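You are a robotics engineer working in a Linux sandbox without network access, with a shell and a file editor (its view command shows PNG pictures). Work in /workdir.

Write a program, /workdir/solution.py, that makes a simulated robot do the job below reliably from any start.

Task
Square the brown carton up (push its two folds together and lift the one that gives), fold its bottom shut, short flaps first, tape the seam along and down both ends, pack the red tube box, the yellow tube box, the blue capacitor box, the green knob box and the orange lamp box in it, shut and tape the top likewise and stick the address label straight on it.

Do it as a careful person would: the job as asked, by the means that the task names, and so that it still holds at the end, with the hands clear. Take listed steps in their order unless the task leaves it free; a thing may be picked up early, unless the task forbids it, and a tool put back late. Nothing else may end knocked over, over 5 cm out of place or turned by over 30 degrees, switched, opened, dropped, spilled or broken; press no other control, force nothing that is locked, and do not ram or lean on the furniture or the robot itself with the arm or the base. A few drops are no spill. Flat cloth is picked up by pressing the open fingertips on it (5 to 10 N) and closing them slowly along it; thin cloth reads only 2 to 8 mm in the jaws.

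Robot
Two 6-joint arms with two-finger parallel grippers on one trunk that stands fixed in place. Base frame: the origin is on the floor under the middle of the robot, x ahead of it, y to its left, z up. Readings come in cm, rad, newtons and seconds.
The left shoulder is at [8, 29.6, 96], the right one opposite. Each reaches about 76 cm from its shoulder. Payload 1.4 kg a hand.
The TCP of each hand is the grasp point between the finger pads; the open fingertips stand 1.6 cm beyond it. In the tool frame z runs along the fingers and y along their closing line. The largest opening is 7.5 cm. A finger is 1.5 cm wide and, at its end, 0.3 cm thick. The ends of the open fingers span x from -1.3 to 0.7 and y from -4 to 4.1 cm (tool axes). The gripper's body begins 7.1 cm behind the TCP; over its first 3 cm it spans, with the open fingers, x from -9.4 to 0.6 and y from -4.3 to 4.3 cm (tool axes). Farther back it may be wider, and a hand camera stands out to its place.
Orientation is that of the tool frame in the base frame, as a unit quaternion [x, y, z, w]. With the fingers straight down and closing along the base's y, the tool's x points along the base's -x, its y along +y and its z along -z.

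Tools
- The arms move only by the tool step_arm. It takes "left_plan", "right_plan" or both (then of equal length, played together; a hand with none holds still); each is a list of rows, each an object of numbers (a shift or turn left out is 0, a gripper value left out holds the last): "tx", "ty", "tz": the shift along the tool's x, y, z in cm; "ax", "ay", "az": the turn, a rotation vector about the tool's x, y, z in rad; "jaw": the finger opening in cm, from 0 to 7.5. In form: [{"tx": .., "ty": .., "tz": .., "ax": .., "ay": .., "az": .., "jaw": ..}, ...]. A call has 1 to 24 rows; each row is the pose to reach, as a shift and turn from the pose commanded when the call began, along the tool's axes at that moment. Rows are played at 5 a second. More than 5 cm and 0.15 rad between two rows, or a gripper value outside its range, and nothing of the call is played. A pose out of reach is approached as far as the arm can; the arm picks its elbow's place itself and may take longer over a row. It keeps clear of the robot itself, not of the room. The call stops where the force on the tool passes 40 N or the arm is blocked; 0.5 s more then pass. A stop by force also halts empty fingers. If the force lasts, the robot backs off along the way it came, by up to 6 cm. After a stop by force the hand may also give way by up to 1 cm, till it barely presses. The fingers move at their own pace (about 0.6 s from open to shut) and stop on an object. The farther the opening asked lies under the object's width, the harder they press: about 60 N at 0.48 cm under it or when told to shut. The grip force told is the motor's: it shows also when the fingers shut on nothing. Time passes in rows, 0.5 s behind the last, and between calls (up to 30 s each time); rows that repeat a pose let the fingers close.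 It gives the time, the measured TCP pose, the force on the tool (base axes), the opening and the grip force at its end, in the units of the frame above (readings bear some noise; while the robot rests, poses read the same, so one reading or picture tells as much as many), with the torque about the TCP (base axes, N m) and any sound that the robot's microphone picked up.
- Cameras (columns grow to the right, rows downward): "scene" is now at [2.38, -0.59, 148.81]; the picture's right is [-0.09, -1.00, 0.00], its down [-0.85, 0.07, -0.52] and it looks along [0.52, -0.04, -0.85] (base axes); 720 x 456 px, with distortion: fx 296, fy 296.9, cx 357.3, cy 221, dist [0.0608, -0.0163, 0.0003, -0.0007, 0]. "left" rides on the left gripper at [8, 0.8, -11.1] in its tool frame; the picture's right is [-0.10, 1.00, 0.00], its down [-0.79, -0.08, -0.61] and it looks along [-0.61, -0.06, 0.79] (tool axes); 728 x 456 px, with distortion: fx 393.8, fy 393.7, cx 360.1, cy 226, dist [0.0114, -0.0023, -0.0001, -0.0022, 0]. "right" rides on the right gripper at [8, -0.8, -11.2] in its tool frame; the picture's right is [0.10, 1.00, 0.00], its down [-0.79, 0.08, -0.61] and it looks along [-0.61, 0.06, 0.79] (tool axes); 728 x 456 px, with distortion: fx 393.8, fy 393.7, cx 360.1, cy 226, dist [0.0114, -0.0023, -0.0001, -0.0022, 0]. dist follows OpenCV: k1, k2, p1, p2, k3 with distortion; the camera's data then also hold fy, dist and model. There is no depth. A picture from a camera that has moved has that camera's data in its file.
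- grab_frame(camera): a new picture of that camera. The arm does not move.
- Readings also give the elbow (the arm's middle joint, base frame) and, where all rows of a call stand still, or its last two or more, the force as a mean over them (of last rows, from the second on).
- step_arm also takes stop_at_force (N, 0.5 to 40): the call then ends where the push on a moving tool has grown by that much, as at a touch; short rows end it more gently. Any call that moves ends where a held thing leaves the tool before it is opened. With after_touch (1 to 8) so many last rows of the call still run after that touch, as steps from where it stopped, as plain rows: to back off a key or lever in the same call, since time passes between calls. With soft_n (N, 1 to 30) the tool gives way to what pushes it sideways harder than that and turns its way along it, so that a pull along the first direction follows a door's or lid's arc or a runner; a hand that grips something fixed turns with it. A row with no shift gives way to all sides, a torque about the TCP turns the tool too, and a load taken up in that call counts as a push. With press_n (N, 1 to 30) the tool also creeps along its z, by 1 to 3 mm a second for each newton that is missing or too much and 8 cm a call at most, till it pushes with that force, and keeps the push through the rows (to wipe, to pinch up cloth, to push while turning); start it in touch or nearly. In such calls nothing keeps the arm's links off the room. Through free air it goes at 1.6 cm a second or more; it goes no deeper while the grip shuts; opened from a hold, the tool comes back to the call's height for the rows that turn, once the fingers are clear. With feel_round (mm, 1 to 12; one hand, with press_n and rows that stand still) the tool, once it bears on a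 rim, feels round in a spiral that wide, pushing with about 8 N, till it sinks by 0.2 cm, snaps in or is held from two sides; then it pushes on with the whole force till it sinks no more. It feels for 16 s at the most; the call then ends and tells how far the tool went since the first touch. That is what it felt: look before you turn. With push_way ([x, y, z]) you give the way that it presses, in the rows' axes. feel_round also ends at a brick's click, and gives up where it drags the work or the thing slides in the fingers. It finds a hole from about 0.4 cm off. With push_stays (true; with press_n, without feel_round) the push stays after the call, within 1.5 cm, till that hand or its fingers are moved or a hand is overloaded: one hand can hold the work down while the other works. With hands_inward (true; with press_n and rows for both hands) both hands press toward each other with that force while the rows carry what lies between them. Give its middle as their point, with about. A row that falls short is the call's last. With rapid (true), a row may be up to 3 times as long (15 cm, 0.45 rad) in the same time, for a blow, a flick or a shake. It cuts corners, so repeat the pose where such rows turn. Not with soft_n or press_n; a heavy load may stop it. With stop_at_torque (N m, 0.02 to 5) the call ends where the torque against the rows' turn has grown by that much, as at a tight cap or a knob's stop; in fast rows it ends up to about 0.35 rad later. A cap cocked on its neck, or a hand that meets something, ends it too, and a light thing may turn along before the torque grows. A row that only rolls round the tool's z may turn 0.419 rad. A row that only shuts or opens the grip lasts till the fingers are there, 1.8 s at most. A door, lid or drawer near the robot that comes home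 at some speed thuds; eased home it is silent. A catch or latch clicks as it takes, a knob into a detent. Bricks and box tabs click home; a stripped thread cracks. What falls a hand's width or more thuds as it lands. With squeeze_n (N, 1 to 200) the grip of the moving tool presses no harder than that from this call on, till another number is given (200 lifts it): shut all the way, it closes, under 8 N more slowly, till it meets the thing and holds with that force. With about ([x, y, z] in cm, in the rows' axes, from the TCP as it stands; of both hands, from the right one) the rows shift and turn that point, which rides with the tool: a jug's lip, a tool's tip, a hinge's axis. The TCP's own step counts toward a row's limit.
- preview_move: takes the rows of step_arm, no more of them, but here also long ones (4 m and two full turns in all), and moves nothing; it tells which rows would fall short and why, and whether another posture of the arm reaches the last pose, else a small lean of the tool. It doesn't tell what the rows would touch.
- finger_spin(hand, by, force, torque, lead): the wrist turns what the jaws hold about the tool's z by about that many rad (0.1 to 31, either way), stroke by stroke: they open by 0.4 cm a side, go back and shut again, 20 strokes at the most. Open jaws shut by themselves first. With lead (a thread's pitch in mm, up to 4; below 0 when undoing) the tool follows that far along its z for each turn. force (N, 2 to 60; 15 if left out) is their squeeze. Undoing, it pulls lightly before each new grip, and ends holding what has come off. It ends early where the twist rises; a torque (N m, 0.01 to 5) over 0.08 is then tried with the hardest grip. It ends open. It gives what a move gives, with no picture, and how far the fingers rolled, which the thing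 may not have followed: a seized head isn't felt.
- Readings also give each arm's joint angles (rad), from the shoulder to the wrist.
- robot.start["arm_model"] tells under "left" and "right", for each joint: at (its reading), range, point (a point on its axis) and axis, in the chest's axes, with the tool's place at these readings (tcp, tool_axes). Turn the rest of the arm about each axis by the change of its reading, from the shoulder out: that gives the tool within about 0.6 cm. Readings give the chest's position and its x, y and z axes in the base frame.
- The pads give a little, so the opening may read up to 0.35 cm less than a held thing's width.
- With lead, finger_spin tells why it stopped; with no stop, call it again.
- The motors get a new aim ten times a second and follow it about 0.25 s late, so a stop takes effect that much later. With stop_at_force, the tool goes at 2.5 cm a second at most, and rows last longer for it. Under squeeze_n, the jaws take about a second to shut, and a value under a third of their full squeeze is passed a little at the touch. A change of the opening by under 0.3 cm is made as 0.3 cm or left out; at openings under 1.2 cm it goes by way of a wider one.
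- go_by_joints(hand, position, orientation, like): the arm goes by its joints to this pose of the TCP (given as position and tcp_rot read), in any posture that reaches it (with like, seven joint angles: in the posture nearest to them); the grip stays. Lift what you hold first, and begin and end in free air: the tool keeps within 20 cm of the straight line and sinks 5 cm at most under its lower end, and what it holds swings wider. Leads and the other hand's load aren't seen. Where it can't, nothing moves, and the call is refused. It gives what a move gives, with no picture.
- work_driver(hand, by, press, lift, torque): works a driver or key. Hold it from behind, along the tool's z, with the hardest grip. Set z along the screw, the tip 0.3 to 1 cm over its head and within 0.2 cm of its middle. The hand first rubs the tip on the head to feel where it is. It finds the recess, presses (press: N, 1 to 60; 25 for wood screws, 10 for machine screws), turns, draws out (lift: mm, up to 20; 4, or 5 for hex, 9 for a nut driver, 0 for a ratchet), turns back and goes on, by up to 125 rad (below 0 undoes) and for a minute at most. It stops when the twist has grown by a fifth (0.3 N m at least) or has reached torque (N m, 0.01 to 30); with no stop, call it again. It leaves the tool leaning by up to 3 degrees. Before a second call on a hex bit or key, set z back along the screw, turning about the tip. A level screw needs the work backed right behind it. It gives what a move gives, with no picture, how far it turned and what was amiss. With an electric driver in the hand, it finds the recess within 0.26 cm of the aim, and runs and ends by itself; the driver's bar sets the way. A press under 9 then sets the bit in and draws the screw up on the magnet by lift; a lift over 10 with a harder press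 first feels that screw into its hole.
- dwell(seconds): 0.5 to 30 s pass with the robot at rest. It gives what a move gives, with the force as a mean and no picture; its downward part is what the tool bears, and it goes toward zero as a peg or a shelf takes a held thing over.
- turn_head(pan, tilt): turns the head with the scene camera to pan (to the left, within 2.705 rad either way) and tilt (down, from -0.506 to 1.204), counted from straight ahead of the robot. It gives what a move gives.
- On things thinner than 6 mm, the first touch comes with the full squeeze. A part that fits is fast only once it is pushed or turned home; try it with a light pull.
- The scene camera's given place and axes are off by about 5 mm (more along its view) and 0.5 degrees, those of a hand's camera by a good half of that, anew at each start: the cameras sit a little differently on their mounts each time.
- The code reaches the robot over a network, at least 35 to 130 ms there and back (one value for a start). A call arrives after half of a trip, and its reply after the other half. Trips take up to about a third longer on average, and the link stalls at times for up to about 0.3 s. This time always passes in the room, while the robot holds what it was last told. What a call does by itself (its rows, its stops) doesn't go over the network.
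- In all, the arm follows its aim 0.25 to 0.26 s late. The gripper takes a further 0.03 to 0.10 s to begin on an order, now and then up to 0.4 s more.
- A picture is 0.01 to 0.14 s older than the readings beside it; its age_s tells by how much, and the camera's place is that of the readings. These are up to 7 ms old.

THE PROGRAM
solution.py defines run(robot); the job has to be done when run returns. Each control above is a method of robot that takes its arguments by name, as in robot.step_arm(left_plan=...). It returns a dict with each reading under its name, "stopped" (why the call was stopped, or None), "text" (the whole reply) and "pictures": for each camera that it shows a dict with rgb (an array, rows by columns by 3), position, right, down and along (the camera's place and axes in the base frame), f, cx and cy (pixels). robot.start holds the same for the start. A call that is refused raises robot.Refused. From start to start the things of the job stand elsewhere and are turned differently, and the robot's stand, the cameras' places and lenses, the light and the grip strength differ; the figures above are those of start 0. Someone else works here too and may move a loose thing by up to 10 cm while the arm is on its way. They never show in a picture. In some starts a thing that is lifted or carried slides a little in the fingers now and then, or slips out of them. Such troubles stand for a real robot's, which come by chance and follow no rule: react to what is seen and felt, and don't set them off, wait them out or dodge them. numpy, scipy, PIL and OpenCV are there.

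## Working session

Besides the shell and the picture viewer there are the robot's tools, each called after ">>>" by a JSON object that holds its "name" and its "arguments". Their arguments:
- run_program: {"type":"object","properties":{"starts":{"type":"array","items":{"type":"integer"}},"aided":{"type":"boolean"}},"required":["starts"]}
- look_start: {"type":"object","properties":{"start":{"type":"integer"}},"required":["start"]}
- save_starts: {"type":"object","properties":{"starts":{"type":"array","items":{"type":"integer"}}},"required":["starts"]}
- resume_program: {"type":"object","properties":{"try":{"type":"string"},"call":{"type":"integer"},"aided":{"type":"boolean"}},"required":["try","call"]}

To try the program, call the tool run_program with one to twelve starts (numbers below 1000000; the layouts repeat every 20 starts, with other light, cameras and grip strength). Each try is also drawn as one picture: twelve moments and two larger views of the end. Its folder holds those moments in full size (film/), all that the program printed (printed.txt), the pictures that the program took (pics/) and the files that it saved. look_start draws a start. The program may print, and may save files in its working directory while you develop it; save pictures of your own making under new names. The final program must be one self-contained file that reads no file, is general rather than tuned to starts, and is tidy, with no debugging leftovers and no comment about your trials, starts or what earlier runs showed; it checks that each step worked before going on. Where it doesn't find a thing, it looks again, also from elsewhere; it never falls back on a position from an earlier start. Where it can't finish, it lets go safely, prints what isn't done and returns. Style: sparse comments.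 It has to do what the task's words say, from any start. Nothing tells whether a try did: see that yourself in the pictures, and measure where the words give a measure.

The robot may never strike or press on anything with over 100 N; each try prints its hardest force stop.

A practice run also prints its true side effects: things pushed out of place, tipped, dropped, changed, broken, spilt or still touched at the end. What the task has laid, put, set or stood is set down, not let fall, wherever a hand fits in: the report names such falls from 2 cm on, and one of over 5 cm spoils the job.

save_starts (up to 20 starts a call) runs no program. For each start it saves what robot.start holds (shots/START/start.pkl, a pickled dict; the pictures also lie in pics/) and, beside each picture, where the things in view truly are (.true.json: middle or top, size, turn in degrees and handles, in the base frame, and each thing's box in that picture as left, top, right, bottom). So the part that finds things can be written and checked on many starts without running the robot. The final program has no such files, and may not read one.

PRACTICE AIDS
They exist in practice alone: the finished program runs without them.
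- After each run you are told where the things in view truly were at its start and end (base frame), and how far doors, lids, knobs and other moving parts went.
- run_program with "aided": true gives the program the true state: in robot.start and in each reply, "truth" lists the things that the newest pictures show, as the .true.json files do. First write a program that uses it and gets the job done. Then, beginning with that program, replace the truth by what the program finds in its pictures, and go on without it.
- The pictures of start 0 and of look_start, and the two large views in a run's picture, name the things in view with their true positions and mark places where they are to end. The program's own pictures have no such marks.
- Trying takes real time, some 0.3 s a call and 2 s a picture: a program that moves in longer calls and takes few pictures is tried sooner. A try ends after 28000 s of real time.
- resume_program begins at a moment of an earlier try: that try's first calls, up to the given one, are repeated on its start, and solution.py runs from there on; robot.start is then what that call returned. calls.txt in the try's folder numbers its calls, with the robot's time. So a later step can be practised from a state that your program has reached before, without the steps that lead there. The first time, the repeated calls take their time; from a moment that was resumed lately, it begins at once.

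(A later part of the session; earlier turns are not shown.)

```bash
cd /workdir && sed -n 1,480p src/d_job.py
```

```text
# ---------------------------------------------------------------- the job

FLOOR = 0.8
LANES = -2.6, 3
PACKING_TILTS, ALL_TILTS = (25, 15), (25, 15, 0, 35, 45, -10)
ROLLER, GUN_WEIGHT = vec(10.7, -6.1, 0), vec(-0.8, -1, 0)
GUN_BALLS = np.array([[0, 0, 0, 5.6], [6.7, -4.8, 0, 2.8], [10.2, -5.4, 0, 3]] + [[x, -2.8, 0, 1.8] for x in (-17.5, -14.5, -11.5)])
TAPING_GRIP = vec(-7.7, -2.8, -0.4), ry(-15) @ rz(180) @ DOWN
TURNING_GRIP = vec(-9.3, -2.8, -0.3), ry(-20) @ DOWN
FLANK = vec(-3.5, 0, -1.5)
LABEL_GRIP = tip(vec(-3.7, 0, 0), ry(-65) @ rz(-90) @ DOWN)
LABEL_PLACE = -3.8
BULK = {'gun': {'gun': cuboid([-18.8, 5], [-5, 5], [-2.9, 3.1]), 'roller': cuboid([4, 11.8], [-7.4, -2.5], [-2.9, 3.1])},
        'label': {'label': cuboid([-5.7, 5.7], [-3.8, 3.8], [-0.3, 0.3]), 'feeder': cuboid([-2.7, 12.6], [-5.3, 5.3], [-7.5, 1.5])},
        'paper': {f'paper {k}': cuboid([-a, a], [-b, b], [0, 30]) for k, (a, b) in enumerate(((6.2, 2.6), (4.9, 4.9), (2.6, 6.2)))},
        **{name: {name: cuboid(*zip(-size / 2, size / 2))} for name, size in BOXES.items()}}


def standoff(pose):
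    """Where a hand sees what it would take at this pose."""
    return compose(pose, (vec(3.5, 0, -9), np.eye(3)))


def approach(pose):
    return [standoff(pose), raised(pose, 3.5), pose]


class Job:
    def __init__(self, body, sight):
        self.body, self.sight = body, sight
        self.left, self.right = self.arms = body.arms
        self.room, self.poses = body.room, sight.poses
        self.unpacked, self.intrusions, self.berths = list(BOXES), {}, {}
        self.carton = self.bench = self.edges = self.gun_home = self.gun_spot = self.roller = None

    # ---- getting about

    def rate(self, arm, way, without=()):
        """How well a list of poses is within reach and clear of the room: 1.2 at best, bad below 0."""
        solved = [arm.solve(*pose) for pose in way]
        reach = np.degrees(min(room for _, room in solved)) / 8
        return reach - 100 if reach < 0.3 else min(1.2, reach, *map(self.body.gauge(arm, without), [q for q, _ in solved]))

    def best(self, arm, options, way, without=()):
        """The option whose way rates best, the earlier of equals."""
        most, choice = -np.inf, None
        for k, option in enumerate(options):
            if most < 1.2 - 0.005 * k and (rating := self.rate(arm, way(option), without) - 0.005 * k) > most:
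                most, choice = rating, option
        return choice

    def rest(self, *arms):
        for arm in arms or self.arms:
            if not arm.busy:
                self.body.travel(arm, HOME)

    def recover(self):
        """Lifts the hands, sets down what they carry and takes them out of the way; a hand on the seam stays."""
        for arm in self.arms:
            if arm.width < 0.8:
                self.drop_cargo(arm)
            if arm.busy:
                self.hold()
            elif np.abs(arm.goal - HOME).max() > 0.2:
                self.body.shift(arm, 8 * unit(2 * Z - arm.target[1][:, 2]))
                self.body.realign(arm)
        for arm in self.arms:
            if arm.cargo:
                self.lay_gun(self.gun_spot) if arm.cargo[0] == 'gun' else self.set_down(arm, [self.stage()])
        self.rest()

    def give_up(self):
        self.left.busy = False
        for _ in range(2):
            try:
                return self.recover()
            except (Failed, self.body.robot.Refused) as trouble:
                print(f'Cannot clear the hands: {trouble}')

    def drop_cargo(self, arm):
        arm.cargo, arm.weight, arm.held = None, None, arm.held[:0]

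    def tried(self, action, *args):
        """Whether an action went through; if not, the hands are made ready for another go."""
        try:
            action(*args)
            return True
        except Failed as trouble:
            print(f'Trying again: {trouble}')
            self.recover()
            if not self.left.busy:
                with suppress(Failed):
                    self.look()
            return False

    def attempt(self, action, *args):
        if not any(self.tried(action, *args) for _ in range(3)):
            action(*args)

    # ---- knowing the room

    def note(self, name, pose=None):
        """Keeps a thing's pose, also as an obstacle."""
        pose = self.poses[name] = pose or self.poses[name]
        if name == 'label':
            pose = self.poses[name] = pose[0], rz(wrap(heading(pose[1]), 180))
        self.room.update({part: around(pose, corners) for part, corners in BULK[name].items()})
        return pose

    def place(self, carton):
        self.carton, self.room['carton'] = carton, carton.block
        self.poses['carton'], self.sight.shapes['carton'] = carton.base, carton.shape

    def survey(self):
        body, room = self.body, self.room
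        unknown = {'far': block(98, 0, 0, 50, 80, 31), 'low': block(50, 0, 0, 50, 80, 12), 'wall': block(0, 94, 0, 100, 50, 90)}
        room.update(unknown)
        body.note(body.robot.turn_head(pan=0, tilt=0.98))
        self.rest()
        views = self.sight.calibrate()
        for name in THINGS:
            if not (self.sight.spot(name, views) or self.sight.spot(name, self.sight.sweep())):
                raise Failed(f'the {name} is nowhere to be seen')
        del room['far'], room['low']
        x, y, _ = self.poses['table'][0]
        self.edges = x - TABLE_HALF[0], y + TABLE_HALF[1], y - TABLE_HALF[1]
        room['wall'] = block(0, self.edges[1] + 50, 0, 100, 50, 90)
        room['card'] = *compose(self.poses['card'], (vec(7.7, 0, 13.3), ry(30))), vec(0.8, 21.4, 15.4)
        for name in ('gun', 'paper', 'label', *BOXES):
            self.note(name)
        self.place(self.sight.flat_carton(views))
        self.bench = max(product(np.arange(41, 33, -1.0), np.arange(0, -6, -1.0)), key=self.bench_merit)

    def bench_merit(self, spot):
        x, y = spot
        wrist = np.linalg.norm(self.poses['paper'][0][:2] - (x + 9.3, y + 34.7)) - 10
        return min(self.leeway(block(x, y, 0, 14, 12.6)), wrist, x - self.edges[0] - 9, 1.5) + 0.05 * x + 0.15 * y

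    @property
    def aslant(self):
        """The carton's place and yaw at which the wrists can do the long flaps and the label."""
        return max(self.bench[0] - 1.5, 37), min(self.bench[1], -3), 19

    def leeway(self, zone):
        """Distance of a zone from the things that have to stay where they are."""
        P, R, _ = self.room['card']
        card = P - 10 * R[:, 2], R, vec(0.8, 21.4, 5.4)
        return min(apart(zone, other) for other in (card, self.room['label'], self.room['feeder'], self.room['paper 1']))

    def search(self, name):
        self.rest()
        if not self.sight.spot(name, self.sight.sweep()):
            raise Failed(f'the {name} is nowhere to be seen')
        return self.note(name)

    def look(self):
        """Measures the carton, with the hands out of the way."""
        self.rest()
        view = self.sight.shoot()
        guesses, fits = [self.carton], []
        if self.carton.stance == 'flat' and self.carton.angle > 2:
            guesses = [replace(self.carton, angle=angle) for angle in range(3, 106, 4)]
        for reach, swing in ((5, 20), (14, 60), (26, 30)):
            fits += [self.sight.carton(view, guess, reach, swing) for guess in guesses]
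            carton, score = max(fits, key=lambda fit: fit[1])
            if score > 0.5:
                break
        if score < 0.42:
            raise Failed(f'the carton is not {self.carton.stance} as it should be')
        self.place(carton)
        self.catch_up(view)
        return view

    def catch_up(self, view):
        """Notes the boxes that someone has moved."""
        for name in (name for name in self.unpacked if name in self.room):
            pose, score = self.sight.measure(name, view, 12)
            if score > 0.6 and np.linalg.norm(pose[0] - self.poses[name][0]) > 1.5:
                self.note(name, pose)

    def shows(self, view, carton):
        """Whether a view shows this state of the carton rather than the one last noted."""
        found, score = self.sight.carton(view, carton)
        if not carton.flaps:
            return view.taped(found.seam, range(-8, 9, 2)).mean() > 0.5
        return score > self.sight.carton(view, self.carton)[1]

    def reach_for(self, arm, name, grips, opening):
        """Looks at a thing from close by and brings the open hand round it; gives the grip taken."""
        body, without = self.body, ['table', *BULK[name]]
        for _ in range(5):
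            before = self.poses[name]
            grip = self.best(arm, grips, lambda g: approach(compose(before, g)), without)
            if body.gauge(arm, without)(arm.joints(*compose(before, grip))) < -2:
                raise Failed(f'there is no room to take the {name}')
            body.travel(arm, standoff(compose(before, grip)), jaw=7)
            if not self.sight.spot(name, [self.sight.shoot(arm)], 12):
                self.search(name)
                continue
            P, R = self.poses[name]
            pose = self.note(name, (P, before[1] @ rz(wrap(heading(R) - heading(before[1]), 360 if name == 'gun' else 180))))
            if np.linalg.norm(P - before[0]) < 2 and pose[1][:, 0] @ before[1][:, 0] > 0.98:
                break
        else:
            raise Failed(f'the {name} is not where it seemed to be')
        pose = compose(pose, grip)
        body.move(arm, raised(pose, 3.5), speed=1.5, jaws={arm: opening})
        body.settle(arm)
        body.move(arm, pose, speed=0.8)
        return grip

    def stroke(self, ways, force):
        """Sets closed fingertips down on something and draws it along lists of poses."""
        body = self.body
        for arm, way in ways.items():
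            body.travel(arm, raised(way[0], 4), jaw=0)
        body.glide({arm: raised(way[0], 1.5) for arm, way in ways.items()}, speed=1)
        body.settle(*ways)
        body.glide({arm: way[0] for arm, way in ways.items()}, speed=0.6)
        body.press({arm: -force * Z for arm in ways})
        rows = [[(b, force * (0.5 * unit(b[0] - a[0] + 1e-6) - Z)) for a, b in zip(way, way[1:])] for way in ways.values()]
        body.track([dict(zip(ways, row)) for row in zip(*rows)])
        body.press({arm: 0 * Z for arm in ways}, 4)
        body.glide({arm: raised(way[-1], 5) for arm, way in ways.items()})

    # ---- squaring up

    def flat_way(self, goal):
        """The flat carton's way to a goal: it turns about its middle before, while or after it shifts."""
        start, middle = self.carton, sum(FOLDS) / 2 * Y
        ends = [placed(carton.base, middle) for carton in (start, goal)]
        n = 4 + int(np.linalg.norm(ends[1] - ends[0]) + abs(goal.yaw - start.yaw) / 3)
        ways = []
        for shifting, turning in (((0, 1), (0, 1)), ((0, 0.35), (0.25, 1)), ((0.5, 1), (0, 0.5))):
            ways.append([])
            for share in np.linspace(0, 1, n):
                yaw = np.interp(share, turning, (start.yaw, goal.yaw))
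                x, y, _ = ends[0] + (ends[1] - ends[0]) * np.interp(share, shifting, (0, 1)) - rz(yaw) @ middle
                ways[-1].append(Carton('flat', x, y, yaw))
        return max(ways, key=lambda way: sum(min(self.leeway(carton.block), 1.5) for carton in way))

    def lay_out(self):
        """Clears the bench and draws the flat carton onto it."""
        x, y = min(self.bench[0], 38), self.bench[1]
        while x > 32.5 and self.leeway(block(x, y + 4, 0, 13.6, 16.3)) < 0.7:
            x -= 0.5
        goal = replace(self.carton, x=x, y=y, yaw=0)
        for _ in range(4):
            way = self.flat_way(goal)
            self.make_room([carton.block for carton in way[len(way) // 4::3] + [goal]] + [block(x, y - 31, 0, 7, 9)])
            self.look()
            if self.carton.near(goal, *((2, 5.5) if self.carton.angle < 5 else (4, 10))):
                return self.fetch_far_boxes()
            way = self.flat_way(goal)

            def poses(arm, point):
                points = [placed(carton.base, vec(*point, 1.1)) for carton in way]
                return [tip(P, rz(np.degrees(np.arctan2(*(P - arm.base)[1::-1]))) @ ry(-6) @ DOWN) for P in points]
            ways = {}
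            for arm in self.arms:
                points = [(a, sum(FOLDS) / 2 - arm.sign * b) for b in (17, 14, 11, 8, 5) for a in (0, -10, 10)]
                ways[arm] = poses(arm, self.best(arm, points, lambda point: poses(arm, point)[::2], ['carton', 'table']))
            self.stroke(ways, 8)
            self.place(goal)
            self.look()
        raise Failed('the flat carton does not slide')

    def push_folds(self, height, force):
        """Pushes the two folds together, lifts the right one and bends the corners past square, so that they stay."""
        body, left, right, c = self.body, self.left, self.right, self.carton
        (a, b), W, opening = FOLDS, rz(c.yaw), 2 * height - 0.6

        def stop(y, z, fy=0, fz=0, lean=35):
            return compose(c.base, tip(vec(0, y, z), rx(-lean) @ ry(-10) @ DOWN)), W @ vec(0, fy, fz)

        def backstop(angle, lean):
            """The left hand gives way to the leaning wall, but keeps the carton from sliding off."""
            back = max(0, 10.5 * np.sin(np.radians(angle - 58 - lean)) / np.sin(np.radians(angle)))
            return stop(a + back, low, min(0, back - 2), -4, lean)

        def corner(angle, fy=0, fz=0, dy=0, dz=0):
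            """The upper finger at the right fold: first its edge, then its face, leaning over the corner."""
            tilt, lean, beyond = (np.interp(angle, [12, 45, 90, 135], v) for v in ([30, -8, -28, -33], [10, 15, 25, 33], [0, 1.5, 2.2, 2.2]))
            G = rx(tilt) @ ry(-lean) @ DOWN
            point = vec(0, a - FOLDS[0] + b + 17 + dy, level + dz) - 17 * rx(-angle) @ Y
            return compose(c.base, (point - G @ vec(0, opening / 2 + 0.3 + 0.2 * beyond, TIP - beyond), G)), W @ vec(0, fy, fz)

        def both(angle, force, **shift):
            _, fy, fz = force * unit(24 * Y + 17 * rx(-angle) @ Y)
            return {left: stop(a, low, -0.8 * fy, -5), right: corner(angle, fy, fz, **shift)}

        def span():
            P, R = right.pose()
            return np.linalg.norm(left.tip - P - R @ vec(0, opening / 2, TIP))
        # The fold gives only to a push at the height of its crease: the lower fingertip on the table sets that.
        flat, level = c.angle < 6, height - 0.6
        angle = 2 if flat else c.angle
        body.travel(left, stop(a + 0.9, 4)[0], jaw=0)
        body.travel(right, corner(angle, dy=-0.7 if flat else -2, dz=3.8 * flat)[0], jaw=opening)
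        body.jaws({right: opening})
        body.settle(left, right)
        body.track([{left: stop(a + 0.9, h + 0.2), right: corner(angle, dy=-0.7, dz=h * flat)} for h in steps(3.8, 0, 6)])
        body.press({left: -6 * Z, right: -2.5 * flat * Z}, 4)
        _, a, low = placed(inverse(c.base), left.tip) - 0.25 * Y
        gap = a - FOLDS[0] + 0.7
        body.track([{left: stop(a + 0.25, low, -4 * s, -6), right: corner(angle, 6 * s * flat, -2.5 * flat, dy=gap * (s - 1))} for s in steps(0, 1, 8)])
        a += 0.25
        if flat:
            before = span()
            body.track([both(x, 8) for x in steps(2, 9, 5)] + [both(9, f) for f in steps(8, force, 6)]
                       + [both(x, np.interp(x, [14, 28], [force, 7])) for x in steps(9, 30, 14)])
            if span() > before - 0.6:
                body.track([both(x, 3) for x in steps(30, 3, 10)])
                body.glide({left: stop(a + 2, 3)[0], right: corner(2, dy=-2, dz=3)[0]}, speed=0.6)
                return print('Trying again: the fold does not give')
            angle = 30
        self.place(replace(c, angle=90))
        body.track([both(x, np.interp(x - angle, [0, 15], [7 if flat else 2, 6])) for x in steps(angle, 88, 3 + int(88 - angle) // 3)])
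        lean = self.best(left, (50, 43, 35), lambda lean: [backstop(x, lean)[0] for x in (88, 125, 138)], ['carton', 'table'])
        body.track([{left: backstop(88, 35 + (lean - 35) * s), right: corner(88, 4, -10 * s)} for s in steps(0, 1, 6)])
        body.track([{left: backstop(x, lean), right: corner(x, np.interp(x, [88, 112], [4, 0]), -np.interp(x, [88, 112, 138], [10, 8, 6]))}
                    for x in steps(88, 138, 22)])
        body.wait(10)
        body.track([{right: corner(x, 0, -np.interp(x, [85, 138], [0, 4]), dz=np.interp(x, [65, 90], [2, 0]))} for x in steps(138, 65, 24)])
        body.press({left: 0 * Z}, 2)
        body.glide({arm: (arm.target[0] + W @ vec(0, -3 * arm.sign, 5), arm.target[1]) for arm in self.arms}, speed=0.8)

    def square_up(self):
        for height, force in ((0.95, 18), (1.1, 21), (0.85, 24), (1.2, 24), (1, 26)):
            self.attempt(self.lay_out)
            self.tried(self.push_folds, height, force)
            self.look()
            if self.carton.angle > 68:
                return self.place(replace(self.carton, stance='lying', flaps=4))
        raise Failed('the carton does not square up')

    # ---- moving the carton

    def flank(self, arm, cartons, depth):
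        """How an open hand leans against its end of the carton."""
        options = [ry(pitch) @ rx(arm.sign * lean) @ rz(roll) @ DOWN for roll in (-90, 90) for lean in (45, 35) for pitch in (0, -8)]
        return self.best(arm, options, lambda R: [c.at(vec(0, -arm.sign * (LONG + 3), depth), R) for c in cartons], ['carton'])

    def slide(self, goal):
        """Takes the carton between both open hands and slides it."""
        body, start = self.body, self.carton
        depth = -7 if start.stance == 'inverted' else -2.5
        grips = {arm: self.flank(arm, (start, goal), depth) for arm in self.arms}

        def hands(carton, gap, force=0, up=0):
            return {arm: carton.push(vec(0, -arm.sign * (LONG + 0.2 + gap), depth + up), R, arm.sign * force * Y)
                    for arm, R in grips.items()}
        for arm, (pose, _) in hands(start, 4, up=4).items():
            body.travel(arm, pose, jaw=6)
        n = 3 + int(np.linalg.norm(goal.middle - start.middle) + abs(goal.yaw - start.yaw) / 3)
        body.track([hands(start, g, up=max(0, 2 * g - 4)) for g in steps(4, 0, 8)] + [hands(start, 0, f) for f in steps(0, 8, 4)]
                   + [hands(start.toward(goal, s), 0, 8) for s in steps(0, 1, n)]
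                   + [hands(goal, 0, f) for f in steps(8, 0, 4)] + [hands(goal, g, up=g) for g in steps(0, 4, 5)])
        self.place(goal)
        self.look()

    def bring(self, x, y, yaw, cm, degrees):
        goal = replace(self.carton, x=x, y=y, yaw=yaw)
        for share in (1, 1.5):
            if not self.carton.near(goal, cm, degrees):
                self.slide(self.carton.toward(goal, share))
        if not self.carton.near(goal, cm + 2, degrees + 5):
            raise Failed('the carton does not slide')

    def spin(self, by):
        """One clockwise stroke with a fingertip at each of two opposite corners."""
        body, start = self.body, self.carton
        normal = wrap(start.yaw + 65, 90) - 65
        wall, half = (SHORT, LONG) if abs(wrap(normal - start.yaw, 180)) < 45 else (LONG, SHORT)
        by = min(by, normal + 118)
        drift = vec(self.aslant[0] + 1, self.bench[1]) - start.middle[:2]
        drift *= min(1, by / 25 / max(np.linalg.norm(drift), 0.1))
        goal = replace(start, x=start.x + drift[0], y=start.y + drift[1], yaw=start.yaw - by)

        def pose(arm, R, share, gap=0, up=0):
            frame = start.toward(goal, share).frame[0], rz(normal - by * share)
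            return compose(frame, tip(vec(arm.sign * (wall + 0.7 + gap), -arm.sign * (half - 3.2), up - 2.5), R))
        options = {self.right: ((105, 45, 0), (105, 35, 0), (105, 25, 0), (90, 20, 0)),
                   self.left: ((45, 45, 0), (60, 40, 0), (30, 50, -30), (45, 40, 30), (45, 30, 0), (45, 30, -30), (45, 20, 0))}
        grips = {arm: self.best(arm, [rz(a) @ ry(-b) @ rz(c) @ DOWN for a, b, c in turns],
                                lambda R: [pose(arm, R, s, 2.5 * (s in (0, 1))) for s in np.linspace(0, 1, 7)], ['carton'])
                 for arm, turns in options.items()}

        def hands(*args):
            return {arm: (pose(arm, R, *args), None) for arm, R in grips.items()}
        for arm, (P, _) in hands(0, 2.5, 5).items():
            body.travel(arm, P, jaw=0)
        body.track([hands(0, 2.5, z) for z in steps(5, 0, 4)] + [hands(0, g) for g in steps(2.5, 0, 4)]
                   + [hands(s) for s in steps(0, 1, 2 + int(by / 3.5))]
                   + [hands(1, g) for g in steps(0, 2, 3)] + [hands(1, 2, z) for z in steps(0, 5, 4)])
        self.place(goal)
        self.look()

    def turn_round(self, yaw):
        """Half a turn on the table; the carton's frame is then turned back, to about this yaw."""
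        for _ in range(7):
            if self.carton.yaw + 180 < yaw + 12:
                return self.place(replace(self.carton, yaw=self.carton.yaw + 180))
            self.tried(self.spin, self.carton.yaw + 183 - yaw)
        raise Failed('the carton does not turn')

    def tumble(self, stance, flaps, pitch, grip):
        """Lifts the carton between both hands at grip (ahead of, above its middle) and rolls it by pitch."""
        self.make_room()
        body, start, goal = self.body, self.carton, Carton(stance, *self.bench, 0, flaps)
        ends = (start.middle + rz(start.yaw) @ vec(grip[0], 0, grip[1]), goal.middle + ry(pitch) @ vec(grip[0], 0, grip[1]))
        high = max(ends[0][2], ends[1][2]) + (4.5 if 'inverted' in (start.stance, stance) else 4)

        def hands(way, share, gap=0, force=0, z=None, weight=0):
            carton = start.toward(goal, way)
            W = rz(carton.yaw)
            point = carton.middle + W @ ry(pitch * share) @ vec(grip[0], 0, grip[1])
            point[2] = (ends[int(share)][2] if z is None else z) + max(0, 2 * gap - 3)
            return {arm: (tip(point - arm.sign * (LONG + 0.2 + gap) * W[:, 1],
                              W @ ry(middle + pitch * (share - 0.5)) @ rx(arm.sign * (78 - 2 * gap)) @ rz(-arm.sign * 90) @ DOWN),
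                          arm.sign * force * W[:, 1] + weight * Z) for arm in self.arms}

        def carried(s):
            return hands(np.interp(s, [0.04, 0.3], [0, 1]), np.interp(s, [0.12, 0.88], [0, 1]), 0, 10, weight=1.3,
                         z=np.interp(s, [0, 0.28, 0.72, 1], [ends[0][2], high, high, ends[1][2] + 1]))
        merits, gauges = {}, {arm: body.gauge(arm, ['carton', 'table']) for arm in self.arms}
        for middle in range(-42, -13, 4):
            frames = [hands(0, 0, 3.5), *map(carried, np.linspace(0, 1, 9)), hands(1, 1, 2)]
            solved = [(arm, *arm.solve(*pose)) for frame in frames for arm, (pose, _) in frame.items()]
            merits[middle] = sum(min(room - 0.15, 0) + 0.1 * min(gauges[arm](q) - 0.5, 0) for arm, q, room in solved)
        middle = max(merits, key=lambda m: merits[m] - 1e-4 * abs(m + 30))
        for arm, (pose, _) in hands(0, 0, 3.5).items():
            body.travel(arm, pose, jaw=4)
        body.track([hands(0, 0, g) for g in steps(3.5, 0, 10)] + [hands(0, 0, 0, f) for f in steps(0, 10, 6)])
        floor = ends[1][2] - 0.3
        body.track([carried(s) for s in steps(0, 1, 38)] + [hands(1, 1, 0, 10, floor + u, u) for u in steps(1.3, 0, 5)])
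        body.track([hands(1, 1, 0, f, floor) for f in steps(10, 0, 5)] + [hands(1, 1, g) for g in steps(0, 3.5, 7)])
        self.place(goal)
        if self.shows(self.look(), start):
            self.place(start)
            self.look()
            raise Failed('the carton has not turned over')

    def turn_bottom_up(self):
        self.attempt(self.tumble, 'inverted', 4, 90, (0, 0))

    def stand_upright(self):
        self.attempt(self.bring, *self.bench, 0, 3, 6)
        self.attempt(self.tumble, 'lying', 0, -90, (0, -1.3))
        self.attempt(self.tumble, 'upright', 4, -90, (2.6, 2.5))

    # ---- boxes

    def box_grips(self, name, tilts):
        size = BOXES[name]
        return [(rz(flip) @ vec(along, 0, 2.4 - size[2] / 2), rz(flip) @ ry(-tilt) @ DOWN)
                for tilt in tilts for along in (0, -size[0] / 5, size[0] / 5) for flip in (0, 180)]

    def room_to_grip(self, arm, name, pose, tilts):
        arm.width, width = min(BOXES[name][1] + 2.2, 7.5), arm.width
        rating = max(self.rate(arm, approach(compose(pose, grip)), [name, 'table']) for grip in self.box_grips(name, tilts))
        arm.width = width
        return rating

    def packable(self, arm, name, pose):
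        """How well a box can be taken from this pose once the carton stands upright."""
        self.room['upright'] = Carton('upright', *self.bench, 0, 4).block
        rating = self.room_to_grip(arm, name, pose, PACKING_TILTS)
        del self.room['upright']
        return rating

    def arm_for(self, name, tilts):
        pose = self.poses[name]
        arm = max(self.arms, key=lambda a: min(self.room_to_grip(a, name, pose, tilts), 0.5) - 0.2 * a.sign * np.sign(pose[0][1] + 10))
        self.rest(self.right if arm is self.left else self.left)
        return arm

    def draw_out(self, name):
```

```bash
cd /workdir && sed -n 481,990p src/d_job.py; cat src/e_run.py
```

```text
        """Draws a box by its top to where the fingers fit round it."""
        body, (P, R, half) = self.body, self.room[name]
        others = [solid for k, solid in self.room.items() if k not in (name, 'table', 'platform')]

        def way(shift, G):
            P, R, half = self.room[name]
            behind = 0.4 * shift / np.abs(shift @ R / half).max()
            return [tip(P + half[2] * Z - behind + k * shift, G) for k in np.linspace(0, 1, 4 + int(np.linalg.norm(shift) * 1.5))]

        def poses(*option):
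            path = way(*option)
            return [standoff(path[0]), raised(path[0], 4), *path[::6], path[-1]]
        body.jaws({arm: 0 for arm in self.arms})
        shifts = [length * rz(angle) @ X for angle in range(0, 360, 12) for length in (5, 8, 11, 14)]
        shifts = [s for s in shifts if all(apart((P + k * s, R, half), other) > 0.3 for k in (0.3, 0.65, 1) for other in others)]
        shifts.sort(key=lambda s: 0.03 * np.linalg.norm(s) - min(
            max(self.room_to_grip(arm, name, (P + k * s, R), ALL_TILTS[:4]) for arm in self.arms) for k in (0.8, 1)))
        for shift, arm in product(shifts, sorted(self.arms, key=lambda a: a.sign * P[1])):
            # Leaning fingertips hold well only along their closing line.
            angle = np.degrees(np.arctan2(shift[1], shift[0]))
            grips = [rz(angle + skew + 90 * side) @ rx(side * lean) @ DOWN
                     for skew in (0, -15, 15) for lean in (25, 35, 45, 55, -25) for side in (1, -1)]
            grips += [arm.hand(swing, lean) for lean in (0, -10, 10) for swing in (0, 30, -30, 60, -60)]
            G = self.best(arm, grips, lambda G: poses(shift, G), [name, 'table'])
            if self.rate(arm, poses(shift, G), [name, 'table']) > 0:
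                break
        else:
            raise Failed(f'the {name} box is out of reach')
        self.rest()
        body.travel(arm, standoff(way(shift, G)[0]))
        if not self.sight.spot(name, [self.sight.shoot(arm)], 3):
            raise Failed(f'the {name} box is not where it seemed to be')
        self.note(name)
        self.stroke({arm: way(shift, G)}, 5)
        self.search(name)

    def pick(self, arm, name, tilts):
        """Takes a box by its sides with the fingers leaning along it."""
        body, size = self.body, BOXES[name]
        opening = min(size[1] + 2.2, 7.5)
        body.jaws({arm: opening})
        grip = self.reach_for(arm, name, self.box_grips(name, tilts), opening)
        body.jaws({arm: 0}, squeeze_n=14)
        if not size[2] - 0.7 < arm.width < size[1] + 0.5:
            body.jaws({arm: opening})
            raise Failed(f'the fingers missed the {name} box')
        P, R = inverse(grip)
        arm.held = np.array([[*(P + R[:, 0] * x), 3] for x in np.linspace(-1, 1, 3) * (size[0] / 2 - 1.5)])
        arm.cargo = name, compose((0 * Z, rz(0 if grip[1][0, 0] < 0 else 180)), grip)
        del self.room[name]
        P, R = arm.target
        ways = [[(P + aside * k + up * Z, R) for k, up in ((0.4, 1), (1, 2), (1, 4), (1, 7))]
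                for aside in [0 * X] + [2.5 * rz(a) @ X for a in range(0, 360, 45)]]
        body.track([{arm: (pose, None)} for pose in self.best(arm, ways, lambda way: way[1:], ['table']) for _ in range(2)])

    def release(self, arm, by):
        if arm.width < 0.8:
            raise Failed(f'the {arm.cargo[0]} box slipped out')
        self.body.jaws({arm: min(arm.width + by, 7.5)})
        self.drop_cargo(arm)

    def on_table(self, solid):
        (x, y, _), R, half = solid
        (near, left, right), (dx, dy, _) = self.edges, np.abs(R) @ half
        return x - dx > near + 1 and right + 1 < y - dy and y + dy < left - 0.5

    def free_spot(self, arm, name, grip, zones):
        """A place for a box well out of the way, with room for the fingers beside it and beside its neighbours."""
        half, corridor = BOXES[name] / 2, self.corridor()
        others = zones + [(P, R, h + vec(0.7, 2.7, 0) * (k in BOXES) + 2 * (k == 'gun'))
                          for k, (P, R, h) in self.room.items() if k not in ('table', 'platform')]
        spots = []
        for x in np.arange(22, 64, 1.5):
            for y in -arm.sign * np.arange(12, 58, 1.5):
                for spot in (block(x, y, yaw, *half[:2], 2 * half[2]) for yaw in (0, 90, 45, 135)):
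                    if self.on_table(spot) and all(apart(spot, other) > 0.5 for other in others):
                        spots.append((min(apart(spot, corridor), 1) + 0.03 * abs(y) - 0.02 * x, *spot[:2]))
        spots.sort(key=lambda s: -s[0])
        arm.width, width = min(arm.width + 2.2, 7.5), arm.width
        most, best = -np.inf, None
        for merit, P, R in spots:
            for pose in ((P, R @ rz(flip)) for flip in (0, 180) if merit > most):
                rating = self.rate(arm, approach(compose(pose, grip)) + [raised(compose(pose, grip), 8)], ['table'])
                if rating > 0.2 and (worth := merit + 2 * min(rating, self.packable(arm, name, pose), 0.8) - 1.6) > most:
                    most, best = worth, pose
        arm.width = width
        if not best:
            raise Failed(f'no place to put the {name} box aside')
        return best

    def set_down(self, arm, zones):
        body, (name, grip) = self.body, arm.cargo
        self.catch_up(self.sight.shoot())
        pose = self.free_spot(arm, name, grip, zones)
        body.travel(arm, raised(compose(pose, grip), 7))
        body.move(arm, raised(compose(pose, grip), 2), speed=1.2)
        body.settle(arm)
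        body.move(arm, compose(pose, grip), speed=0.5)
        self.release(arm, 2)
        body.shift(arm, 8 * Z)
        self.note(name, pose)
        self.intrusions[name] = min(apart(self.room[name], self.corridor()) - 1, 0)

    def put_aside(self, name, zones):
        for _ in range(3):
            arm = self.arm_for(name, ALL_TILTS)
            if self.room_to_grip(arm, name, self.poses[name], ALL_TILTS) > -0.2:
                break
            self.draw_out(name)
        self.pick(arm, name, ALL_TILTS)
        self.set_down(arm, zones)

    def stage(self):
        """Where the carton is turned."""
        return block(self.bench[0], self.bench[1] + 1, 0, 16.5, 17)

    def corridor(self):
        """Where the hands come low when they roll the carton over."""
        return block(self.bench[0] + 3, self.bench[1] + 2, 0, 8.5, 37.5)

    def make_room(self, more=()):
        zones = [self.stage(), *more]
        for name in sorted(self.unpacked, key=lambda n: -abs(self.poses[n][0][1])):
            box = self.room[name]
            if min(apart(box, zone) for zone in zones) < -0.3 or apart(box, self.corridor()) < self.intrusions.get(name, 0):
                self.attempt(self.put_aside, name, zones)
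        self.rest()

    def fetch_far_boxes(self):
        """Fetches the boxes that the upright carton would cut off."""
        for name in self.unpacked:
            if name not in self.intrusions and max(self.packable(arm, name, self.poses[name]) for arm in self.arms) < 0:
                self.attempt(self.put_aside, name, [self.stage(), block(self.carton.x, self.carton.y - 31, 0, 7, 9)])
        self.rest()

    def berth(self, name, ys):
        """Where in the carton a box lies flat, on the floor or well upon another; gives its x, y and level."""
        def level(x, y):
            return max([(top, abs(y - at) > half - 1) for other, (lane, at, half, top) in self.berths.items()
                        if other != name and lane == x and abs(y - at) < half + BOXES[name][0] / 2 + 0.6], default=(0, False))
        x, y = min(product(LANES, ys), key=lambda spot: level(*spot)[0] + 2 * level(*spot)[1])
        return x, y, level(x, y)[0]

    def pack_box(self, name):
        if max(self.packable(arm, name, self.poses[name]) for arm in self.arms) < -0.3:
            self.put_aside(name, [self.stage()])
        body, c, arm, size = self.body, self.carton, self.arm_for(name, PACKING_TILTS), BOXES[name]
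        self.pick(arm, name, PACKING_TILTS)
        (along, _, up), G = arm.cargo[1]
        middle = 1 + 0.165 * np.degrees(np.arcsin(G[0, 2])) - along
        x, y, level = self.berth(name, [arm.sign * min(middle + d, 11.1 - size[0] / 2) for d in (0, 0.8, -0.8)])
        self.berths[name] = x, y, size[0] / 2, level + size[2 if arm.width > size[1] - 0.6 else 1]
        R = rz(c.yaw + arm.sign * 90)
        P = placed(c.base, vec(x, y + arm.sign * along, FLOOR + level + size[2] / 2 + up))
        above, inside = (vec(P[0], P[1], 100), ry(-20) @ R @ ry(-25) @ DOWN), (vec(P[0], P[1], 90), R @ G)
        body.travel(arm, above)
        try:
            body.move(arm, inside, speed=1.2)
            body.settle(arm)
            body.move(arm, (P + 2 * Z, R @ G), speed=1.2)
            body.move(arm, (P, R @ G), speed=0.5)
            self.release(arm, 1)
        finally:
            body.move(arm, inside, above, speed=1.5)

    def lies_inside(self, name):
        """Looks into the carton from either end."""
        c = self.carton
        for arm in self.arms:
            self.rest(self.right if arm is self.left else self.left)
            looks = [(placed(c.base, vec(0, -5 * arm.sign, 25)), ry(-lean) @ arm.hand(90, tilt))
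                     for tilt in (10, 15, 20) for lean in (20, 30)]
            self.body.travel(arm, self.best(arm, looks, lambda pose: [pose]))
            if self.sight.in_carton(name, self.sight.shoot(arm), c):
                return True
        return False

    def pack(self):
        for name in BOXES:
            if not any(self.tried(self.pack_box, name) or name in self.berths and self.lies_inside(name) for _ in range(4)):
                raise Failed(f'the {name} box is not in the carton')
            self.unpacked.remove(name)
        self.look()

    # ---- flaps

    def bend_short_flaps(self):
        """Creases both short flaps inward, far enough that they stay low."""
        self.bring(*self.bench, 0, 3, 6)
        body, c = self.body, self.carton
        piles = [max([top for _, y, _, top in self.berths.values() if arm.sign * y < 1], default=0) for arm in self.arms]
        angles = [130 if not pile else 125 if pile < 5.5 else 102 for pile in piles]

        def hand(arm, a, out):
            s, k = np.sin(np.radians(a)), np.cos(np.radians(a))
            return c.at(vec(0, -arm.sign * (LONG - 0.1 - 6.5 * s + (0.4 + out) * k), 6.5 * k + (0.4 + out) * s - 0.35),
                        ry(-5) @ rx(arm.sign * np.interp(a, [0, 90], [60, 35])) @ rz(arm.sign * 90) @ DOWN)

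        def hands(a, out=0):
            return {arm: (hand(arm, min(a, most), out), None) for arm, most in zip(self.arms, angles)}
        for arm, (pose, _) in hands(0, 4).items():
            body.travel(arm, pose, jaw=0)
        body.track([hands(a) for a in steps(-25, max(angles), 25)])
        body.wait(12)
        body.track([hands(a) for a in steps(max(angles), 65, 8)] + [hands(65, out) for out in steps(0, 7, 4)])
        self.place(replace(c, flaps=2))
        if self.shows(self.look(), c):
            self.place(replace(self.carton, flaps=4))
            raise Failed('the short flaps still stand')

    def ramp(self, side, angle, up=0, y=5.8, force=0):
        """The left hand's belly on the edge of the near (+1) or far (-1) long flap, which it folds by bearing down."""
        arm = self.left
        R = (arm.hand(np.interp(angle, [52, 90], [85, 97]), np.interp(angle, [10, 50, 90], [42, 58, 72]), -90) if side > 0
             else arm.hand(90, 70, np.interp(angle, [20, 60], [62, 72])))
        edge = R @ vec(-7.8, -2.1 * np.sign(R[2, 1]), -7.1)
        a = np.radians(angle)
        slope = min(np.arctan2(edge[2], side * edge[0]), np.pi / 2 - a)
        point = vec(side * (FLAP * np.sin(a) - SHORT - 3.2 * np.cos(slope)), y, FLAP * np.cos(a) + 0.2 + up - 3.2 * np.sin(slope))
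        way = vec(side * np.sin(slope) * np.interp(angle, [20, 50], [1, 0.3]), 0, -np.cos(slope))
        return self.carton.push(point, R, force * 4.4 / np.sin(slope + max(a, 0.175)) * way)

    def fold(self, side, *angles):
        """Folds a long flap through these angles, bearing down harder where it lags."""
        body, arm = self.body, self.left

        def lag():
            P, R = arm.target
            return arm.tip[2] - P[2] - TIP * R[2, 2]
        for first, last in zip(angles, angles[1:]):
            body.track([{arm: self.ramp(side, a, force=min(1.3, 0.3 + a / 14))} for a in steps(first, last, (last - first) // 4)])
            for force in (1.7, 2.1, 2.5):
                if lag() > 0.7:
                    body.track([{arm: self.ramp(side, last, force=force)}] * 3)
        if lag() > 1.6:
            raise Failed('a long flap does not fold')

    def shut(self):
        """Folds the long flaps over the short ones and leaves the left hand on the seam."""
        self.bring(*self.aslant, 2.5, 5)
        body, c, left, right = self.body, self.carton, self.left, self.right
        R = ry(-5) @ rx(42) @ rz(-90) @ DOWN
        body.travel(left, self.ramp(-1, 0, 4, y=16)[0], jaw=0)
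        body.travel(right, c.at(vec(-2.5, -6, 10), R), jaw=0)
        body.move(right, c.at(vec(-3, 6.5, 7), R))
        body.track([{right: c.push(vec(-3, 6.5, z), R, -np.interp(z, [-0.8, 3], [3.5, 0]) * Z)} for z in steps(7, -0.8, 10)])
        body.move(left, self.ramp(-1, 0, 3)[0], self.ramp(-1, 0, 0.3)[0], speed=1.2)
        self.fold(-1, 0, 32, 52)
        body.move(right, c.at(vec(-3.5, 6.5, 2.5), R), c.at(vec(-3.5, -15, 4), ry(-8) @ R))
        self.fold(-1, 52, 90)
        R = right.hand(70, 50)
        body.move(right, c.at(vec(3, -6, 4), R))
        body.track([{right: c.push(vec(3, -6, z), R, -np.interp(z, [0.4, 2], [10, 0]) * Z)} for z in steps(4, 0.4, 7)])
        if abs(right.tip[2] - c.frame[0][2] - 0.3) > 1.5:
            raise Failed('the far flap is not under the finger')
        body.move(left, self.ramp(-1, 90, 3)[0], self.ramp(-1, 90, 5, y=16)[0])
        body.travel(left, self.best(left, [self.ramp(1, 0, 3, y)[0] for y in (16, 13, 10, 7)], lambda pose: [pose], ['carton']))
        body.move(left, self.ramp(1, 0, 3)[0], self.ramp(1, 0, 0.3)[0], speed=1.2)
        self.fold(1, 0, 32, 52, 90)
        self.hold()
        body.shift(right, vec(0, -5, 6), speed=1.2)
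        self.place(replace(c, flaps=0))
        if left.tip[2] > c.frame[0][2] + 1.8:
            raise Failed('the long flaps do not shut')
        self.look()

    def hold(self, force=13):
        """Bears down on the seam, but no harder than leaves the motors' aim clear of the platform."""
        arm, clearance = self.left, self.body.gauge(self.left, set(self.room) - {'platform'})
        while force > 8 and clearance(arm.goal + arm.yielding(arm.goal, -force * Z, FLANK)) < -0.8:
            force -= 1
        self.body.press({arm: -force * Z}, at=FLANK)
        arm.busy = True

    def hold_again(self):
        self.body.travel(self.left, self.ramp(1, 90, 6, y=12)[0], jaw=0)
        self.body.move(self.left, self.ramp(1, 90, 2)[0], self.ramp(1, 90)[0], speed=1.2)
        self.hold()

    def let_go(self):
        self.left.busy = False
        self.body.press({self.left: 0 * Z}, 3, at=FLANK)
        self.body.shift(self.left, rz(self.carton.yaw) @ vec(0, 3, 4))

    # ---- tape

    def take_gun(self, grip):
        body, arm = self.body, self.right
        body.jaws({arm: 4.6})
        self.reach_for(arm, 'gun', [grip], 4.6)
        self.gun_home = self.gun_home or self.poses['gun']
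        body.jaws({arm: 0}, squeeze_n=200)
        if not 1.5 < arm.width < 2.7:
            body.jaws({arm: 4.6})
            raise Failed('the fingers missed the tape gun')
        del self.room['gun'], self.room['roller']
        self.hold_gun(grip)
        body.shift(arm, 8 * Z, speed=1.2)

    @property
    def grip(self):
        return self.right.cargo[1]

    def hold_gun(self, grip):
        P, R = inverse(grip)
        self.right.cargo = 'gun', grip
        self.right.weight = 4 * Z, P + R @ GUN_WEIGHT
        self.right.held = np.c_[P + GUN_BALLS[:, :3] @ R.T, GUN_BALLS[:, 3]]

    def check_gun(self):
        if self.right.width < 1.5:
            raise Failed('the tape gun slipped out')

    def lay_gun(self, gun):
        body, arm = self.body, self.right
        body.travel(arm, raised(compose(gun, self.grip), 8))
        self.check_gun()
        pose = compose(gun, self.grip)
        body.move(arm, raised(pose, 1.5), speed=1.2)
        body.settle(arm)
        body.move(arm, pose, speed=0.5)
        self.drop_cargo(arm)
        self.note('gun', gun)
        body.move(arm, pose)
        body.jaws({arm: 4.6})
        body.shift(arm, 8 * Z)

    def park_gun(self):
        """Lays the gun beside the bench, turned so that the hand can take it for taping."""
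        x, y = self.bench
        others = [self.corridor(), block(x + 2.5, y - 35, 0, 5.5, 7), *(self.room[k] for k in ('card', *self.unpacked))]
        spots = [(vec(a, b, TABLE + THINGS['gun'][1]), rz(yaw)) for a in range(46, 62)
                 for b in np.arange(self.edges[2] + 6.5, -36) for yaw in (55, 65, 75)]

        def merit(spot):
            balls = [(P, np.eye(3), vec(r, r, r) * 0.9) for P, r in zip(placed(spot, GUN_BALLS[:, :3]), GUN_BALLS[:, 3])]
            hands = [compose(spot, grip) for grip in (TURNING_GRIP, TAPING_GRIP)]
            reach = min(self.right.solve(*pose)[1] for hand in hands for pose in (*approach(hand), raised(hand, 8)))
            return (min(2, *(apart(ball, other) for ball in balls for other in others)) + 15 * min(reach, 0.15)
                    + 0.3 * min(spot[0][1] - self.edges[2], 8.5)
                    - 0.03 * np.linalg.norm(spot[0][:2] - (52, -43)) - 0.01 * abs(heading(spot[1]) - 65))
        self.gun_spot = max(spots, key=merit)
        self.take_gun(TURNING_GRIP)
        self.lay_gun(self.gun_spot)

    def return_gun(self):
        self.take_gun(TURNING_GRIP)
        self.lay_gun(self.gun_home)
        if np.linalg.norm(self.search('gun')[0] - self.gun_home[0]) > 2.5:
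            raise Failed('the tape gun is not back in its place')

    def gun_at(self, y, z, tilt, ahead=0, up=0):
        """The right hand's pose and force with the roller at (y, z) in the seam's plane."""
        R = rx(-tilt) @ np.column_stack([-Z, -Y, -X])
        gun = compose(self.carton.frame, (vec(np.interp(y, [-10, 0], [-0.35, -0.7]), y, z + 0.2) - R @ ROLLER, R))
        return compose(gun, self.grip), rz(self.carton.yaw) @ vec(0, ahead, up)

    def roll(self, *legs):
        """Moves the roller on to each (y, z, tilt, push ahead, push up) in so many rows; gives what was heard."""
        points = [self.roller]
        for *point, rows in legs:
            points += steps(points[-1], point, rows)
        self.body.heard, self.roller = '', points[-1]
        self.body.track([{self.right: self.gun_at(*p)} for p in points[1:]], at=placed(inverse(self.grip), ROLLER))
        return self.body.heard

    def strip(self, force):
        """Tape from halfway up the right end, over the edge and past the middle of the seam, which the left hand holds."""
        body, arm, wall, top = self.body, self.right, -LONG - 1.2, -force - 1.5
        if not self.left.busy:
            self.hold_again()
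        self.take_gun(TAPING_GRIP)
        body.travel(arm, self.gun_at(wall - 5, -4, 0)[0])
        self.check_gun()
        self.hold_gun(self.sight.gun_grip(arm, self.grip))
        self.hold(18)
        self.roller = wall - 1.5, -4.8, 5, 0, 0
        body.move(arm, self.gun_at(*self.roller)[0], speed=1)
        body.settle(arm)
        if 'rip' not in self.roll((wall, -4.8, 5, 0, 0, 4), (wall, -4.8, 5, force, 0, 7), (wall, -1.5, 5, force - 1, 1, 8)):
            raise Failed('the tape does not take on the end')
        # The tape bridges the edge only if the roller comes down again within about 3 cm of it.
        heard = self.roll((wall, -1, 5, 1, 0, 5), (wall, 2.3, 5, 0, 0, 5), (-10.3, 2.2, 10, 0, 0, 5),
                          (-10.3, 1.2, 10, 0, -2, 3), (-10.3, 1.2, 10, 0, top, 5))
        if placed(compose(arm.pose(), inverse(self.grip)), ROLLER)[2] < self.carton.frame[0][2]:
            raise Failed('the roller did not get over the edge')
        heard += self.roll((-8.8, 1.2, 12, 1.5, top, 3), (0, 1.2, 15, 1.5, top, 14))
        if 'snap' in heard or 'rip' not in heard:
            raise Failed('the tape does not take on the seam')
        self.let_go()
        self.rest(self.left)
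        self.roll((3.5, 1.2, 15, 1.5, top, 6), (3.5, 1.2, 15, 0, 0, 5), (3.5, 4, 10, 0, 0, 3), (-10, 12, 0, 0, 0, 8))
        self.lay_gun(self.gun_spot)

    def taped(self):
        """Whether tape shows down the right end and along the right half of the seam."""
        arm, middle = self.right, placed(self.carton.end, -2.5 * Y)
        turns = [arm.hand(90 + self.carton.yaw / 2 - swing, lean) for swing in (0, 20) for lean in (35, 45)]
        self.body.travel(arm, self.best(arm, [(middle - 12 * R[:, 2], R) for R in turns], lambda pose: [pose]))
        close, wide = self.sight.shoot(arm), self.look()
        return close.taped(self.carton.end, range(-4, 0)).all() and wide.taped(self.carton.seam, range(-11, 1)).all()

    def tape_half(self):
        for force in (8.3, 8.7, 9, 9.5, 9.5):
            self.tried(self.strip, force)
            if not self.left.busy and self.taped():
                return
        raise Failed('the tape does not hold')

    def seal(self):
        """Shuts the flaps and tapes the seam from both ends."""
        self.attempt(self.bend_short_flaps)
        self.attempt(self.shut)
        self.tape_half()
        self.turn_round(self.aslant[2])
        self.attempt(self.bring, *self.aslant, 2.5, 5)
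        self.tape_half()

    # ---- label

    def label_at(self, angle, up=0, back=0):
        """The left hand's pose when the label's free end is at its place and it slopes by this angle."""
        a = np.radians(angle)
        return self.carton.at(vec(LABEL_PLACE, 9.4 * np.cos(a) - 5.7 + back, 9.4 * np.sin(a) + up), rz(-90) @ LABEL_GRIP[1])

    def label_approach(self):
        label = self.poses['label']
        P, R = compose(label, LABEL_GRIP)
        return [standoff((P, R)), (P - 4 * label[1][:, 0], R), (P, R)]

    def clear_feeder(self):
        """Slides the carton to the right till the left hand fits between it and the label."""
        def merit(carton):
            self.room['carton'] = replace(carton, y=carton.y + 1.5).block
            return self.rate(self.left, self.label_approach(), BULK['label']) + 0.03 * carton.y
        x, y, yaw = self.aslant
        goal = max([self.carton] + [Carton('upright', x, y - shift, yaw) for shift in range(4, 18, 2)], key=merit)
        self.place(self.carton)
        self.bring(goal.x, goal.y, goal.yaw, 2.5, 6)

    def peel_label(self):
        self.look()
        body, arm, label = self.body, self.left, self.search('label')
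        self.clear_feeder()
        away, before, grip = self.label_approach()
        body.travel(arm, away, jaw=3.5)
        body.move(arm, before, speed=1.5)
        body.settle(arm)
        body.move(arm, grip, speed=0.8)
        body.jaws({arm: 0}, squeeze_n=200)
        for by, speed in (((0, 0, 2), 0.4), ((-1, 0, 3), 0.5), ((-3, 0, 4), 0.7), ((-6, 0, 4), 1)):
            body.shift(arm, label[1] @ by, speed=speed)
        del self.room['label']
        arm.held = np.array([[0, -1, 6, 4], [0, -2, 9, 4]])
        body.travel(arm, self.label_at(37, 5))
        arm.held = arm.held[:0]
        if self.sight.shoot().agreement(THINGS['label'][0], label) > 0.3:
            self.note('label')
            raise Failed('the label is still on its feeder')

    def stick_label(self):
        body, left, right, held = self.body, self.left, self.right, self.label_at
        self.attempt(self.peel_label)
        c, x = self.carton, LABEL_PLACE
        body.move(left, held(37, 1), speed=1)
        body.settle(left)
        body.move(left, *(held(angle) for angle in (37, 30, 20, 10, 5)), speed=0.45)
        G = right.hand(70, 30)
        body.travel(right, c.at(vec(x, -4.3, 4), G), jaw=0)
        body.move(right, c.at(vec(x, -4.3, 0.3), G), speed=0.8)
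        body.press({right: -8 * Z})
        body.move(left, held(5, 0.7), jaws={left: 1.5})
        body.move(left, held(5, 0.7, 4), speed=0.5)
        body.move(left, held(10, 4, 5), speed=1.5)
        H = self.flank(left, [c], -2.5)
        body.travel(left, c.at(vec(-2, LONG + 4, 1.5), H), jaw=6)
        body.move(left, c.at(vec(-2, LONG + 2, -2.5), H), c.at(vec(-2, LONG + 0.2, -2.5), H), speed=1)
        for lane in (x, x - 2.4, x + 2.4):
            body.move(right, raised(right.target, 1.5), c.at(vec(lane, -5, 1.8), G))
            body.move(right, c.at(vec(lane, -5, 0.3), G), speed=0.8)
            body.press({right: -6 * Z, left: rz(c.yaw) @ (-2 * Y)}, 3)
            body.track([{right: c.push(vec(lane, y, 0.3), G, vec(0, 2, -6))} for y in steps(-5, 5.6, 12)])
            body.press({right: 0 * Z, left: 0 * Z}, 3)
        body.shift(left, rz(c.yaw) @ (3 * Y))
        body.glide({arm: raised(arm.target, 5) for arm in self.arms})
        view = self.look()
        (_, R), score = view.fit(THINGS['label'][0], compose(self.carton.frame, (vec(x, 0, 0.2), rz(90))), 4, 30)
        if score < 0.4 or abs(wrap(heading(R) - self.carton.yaw - 90, 180)) > 5:
            raise Failed('the label is not straight on the carton')

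    def steps(self):
        return [('look over the table', self.survey),
                ('lay the tape gun ready', lambda: self.attempt(self.park_gun)),
                ('square the carton up', self.square_up),
                ('turn it bottom up', self.turn_bottom_up),
                ('shut and tape its bottom', self.seal),
                ('stand it upright', self.stand_upright),
                ('pack the boxes', self.pack),
                ('shut and tape its top', self.seal),
                ('put the tape gun back', lambda: self.attempt(self.return_gun)),
                ('stick the label on', self.stick_label)]


def run(robot):
    body = Body(robot)
    job = Job(body, Sight(body))
    todo = job.steps()
    while todo:
        try:
            todo[0][1]()
        except (Failed, robot.Refused) as trouble:
            print(f'Stopped: {trouble}. Not done: {", ".join(what for what, _ in todo)}.')
            return job.give_up()
        todo.pop(0)
    print('Done.')
```

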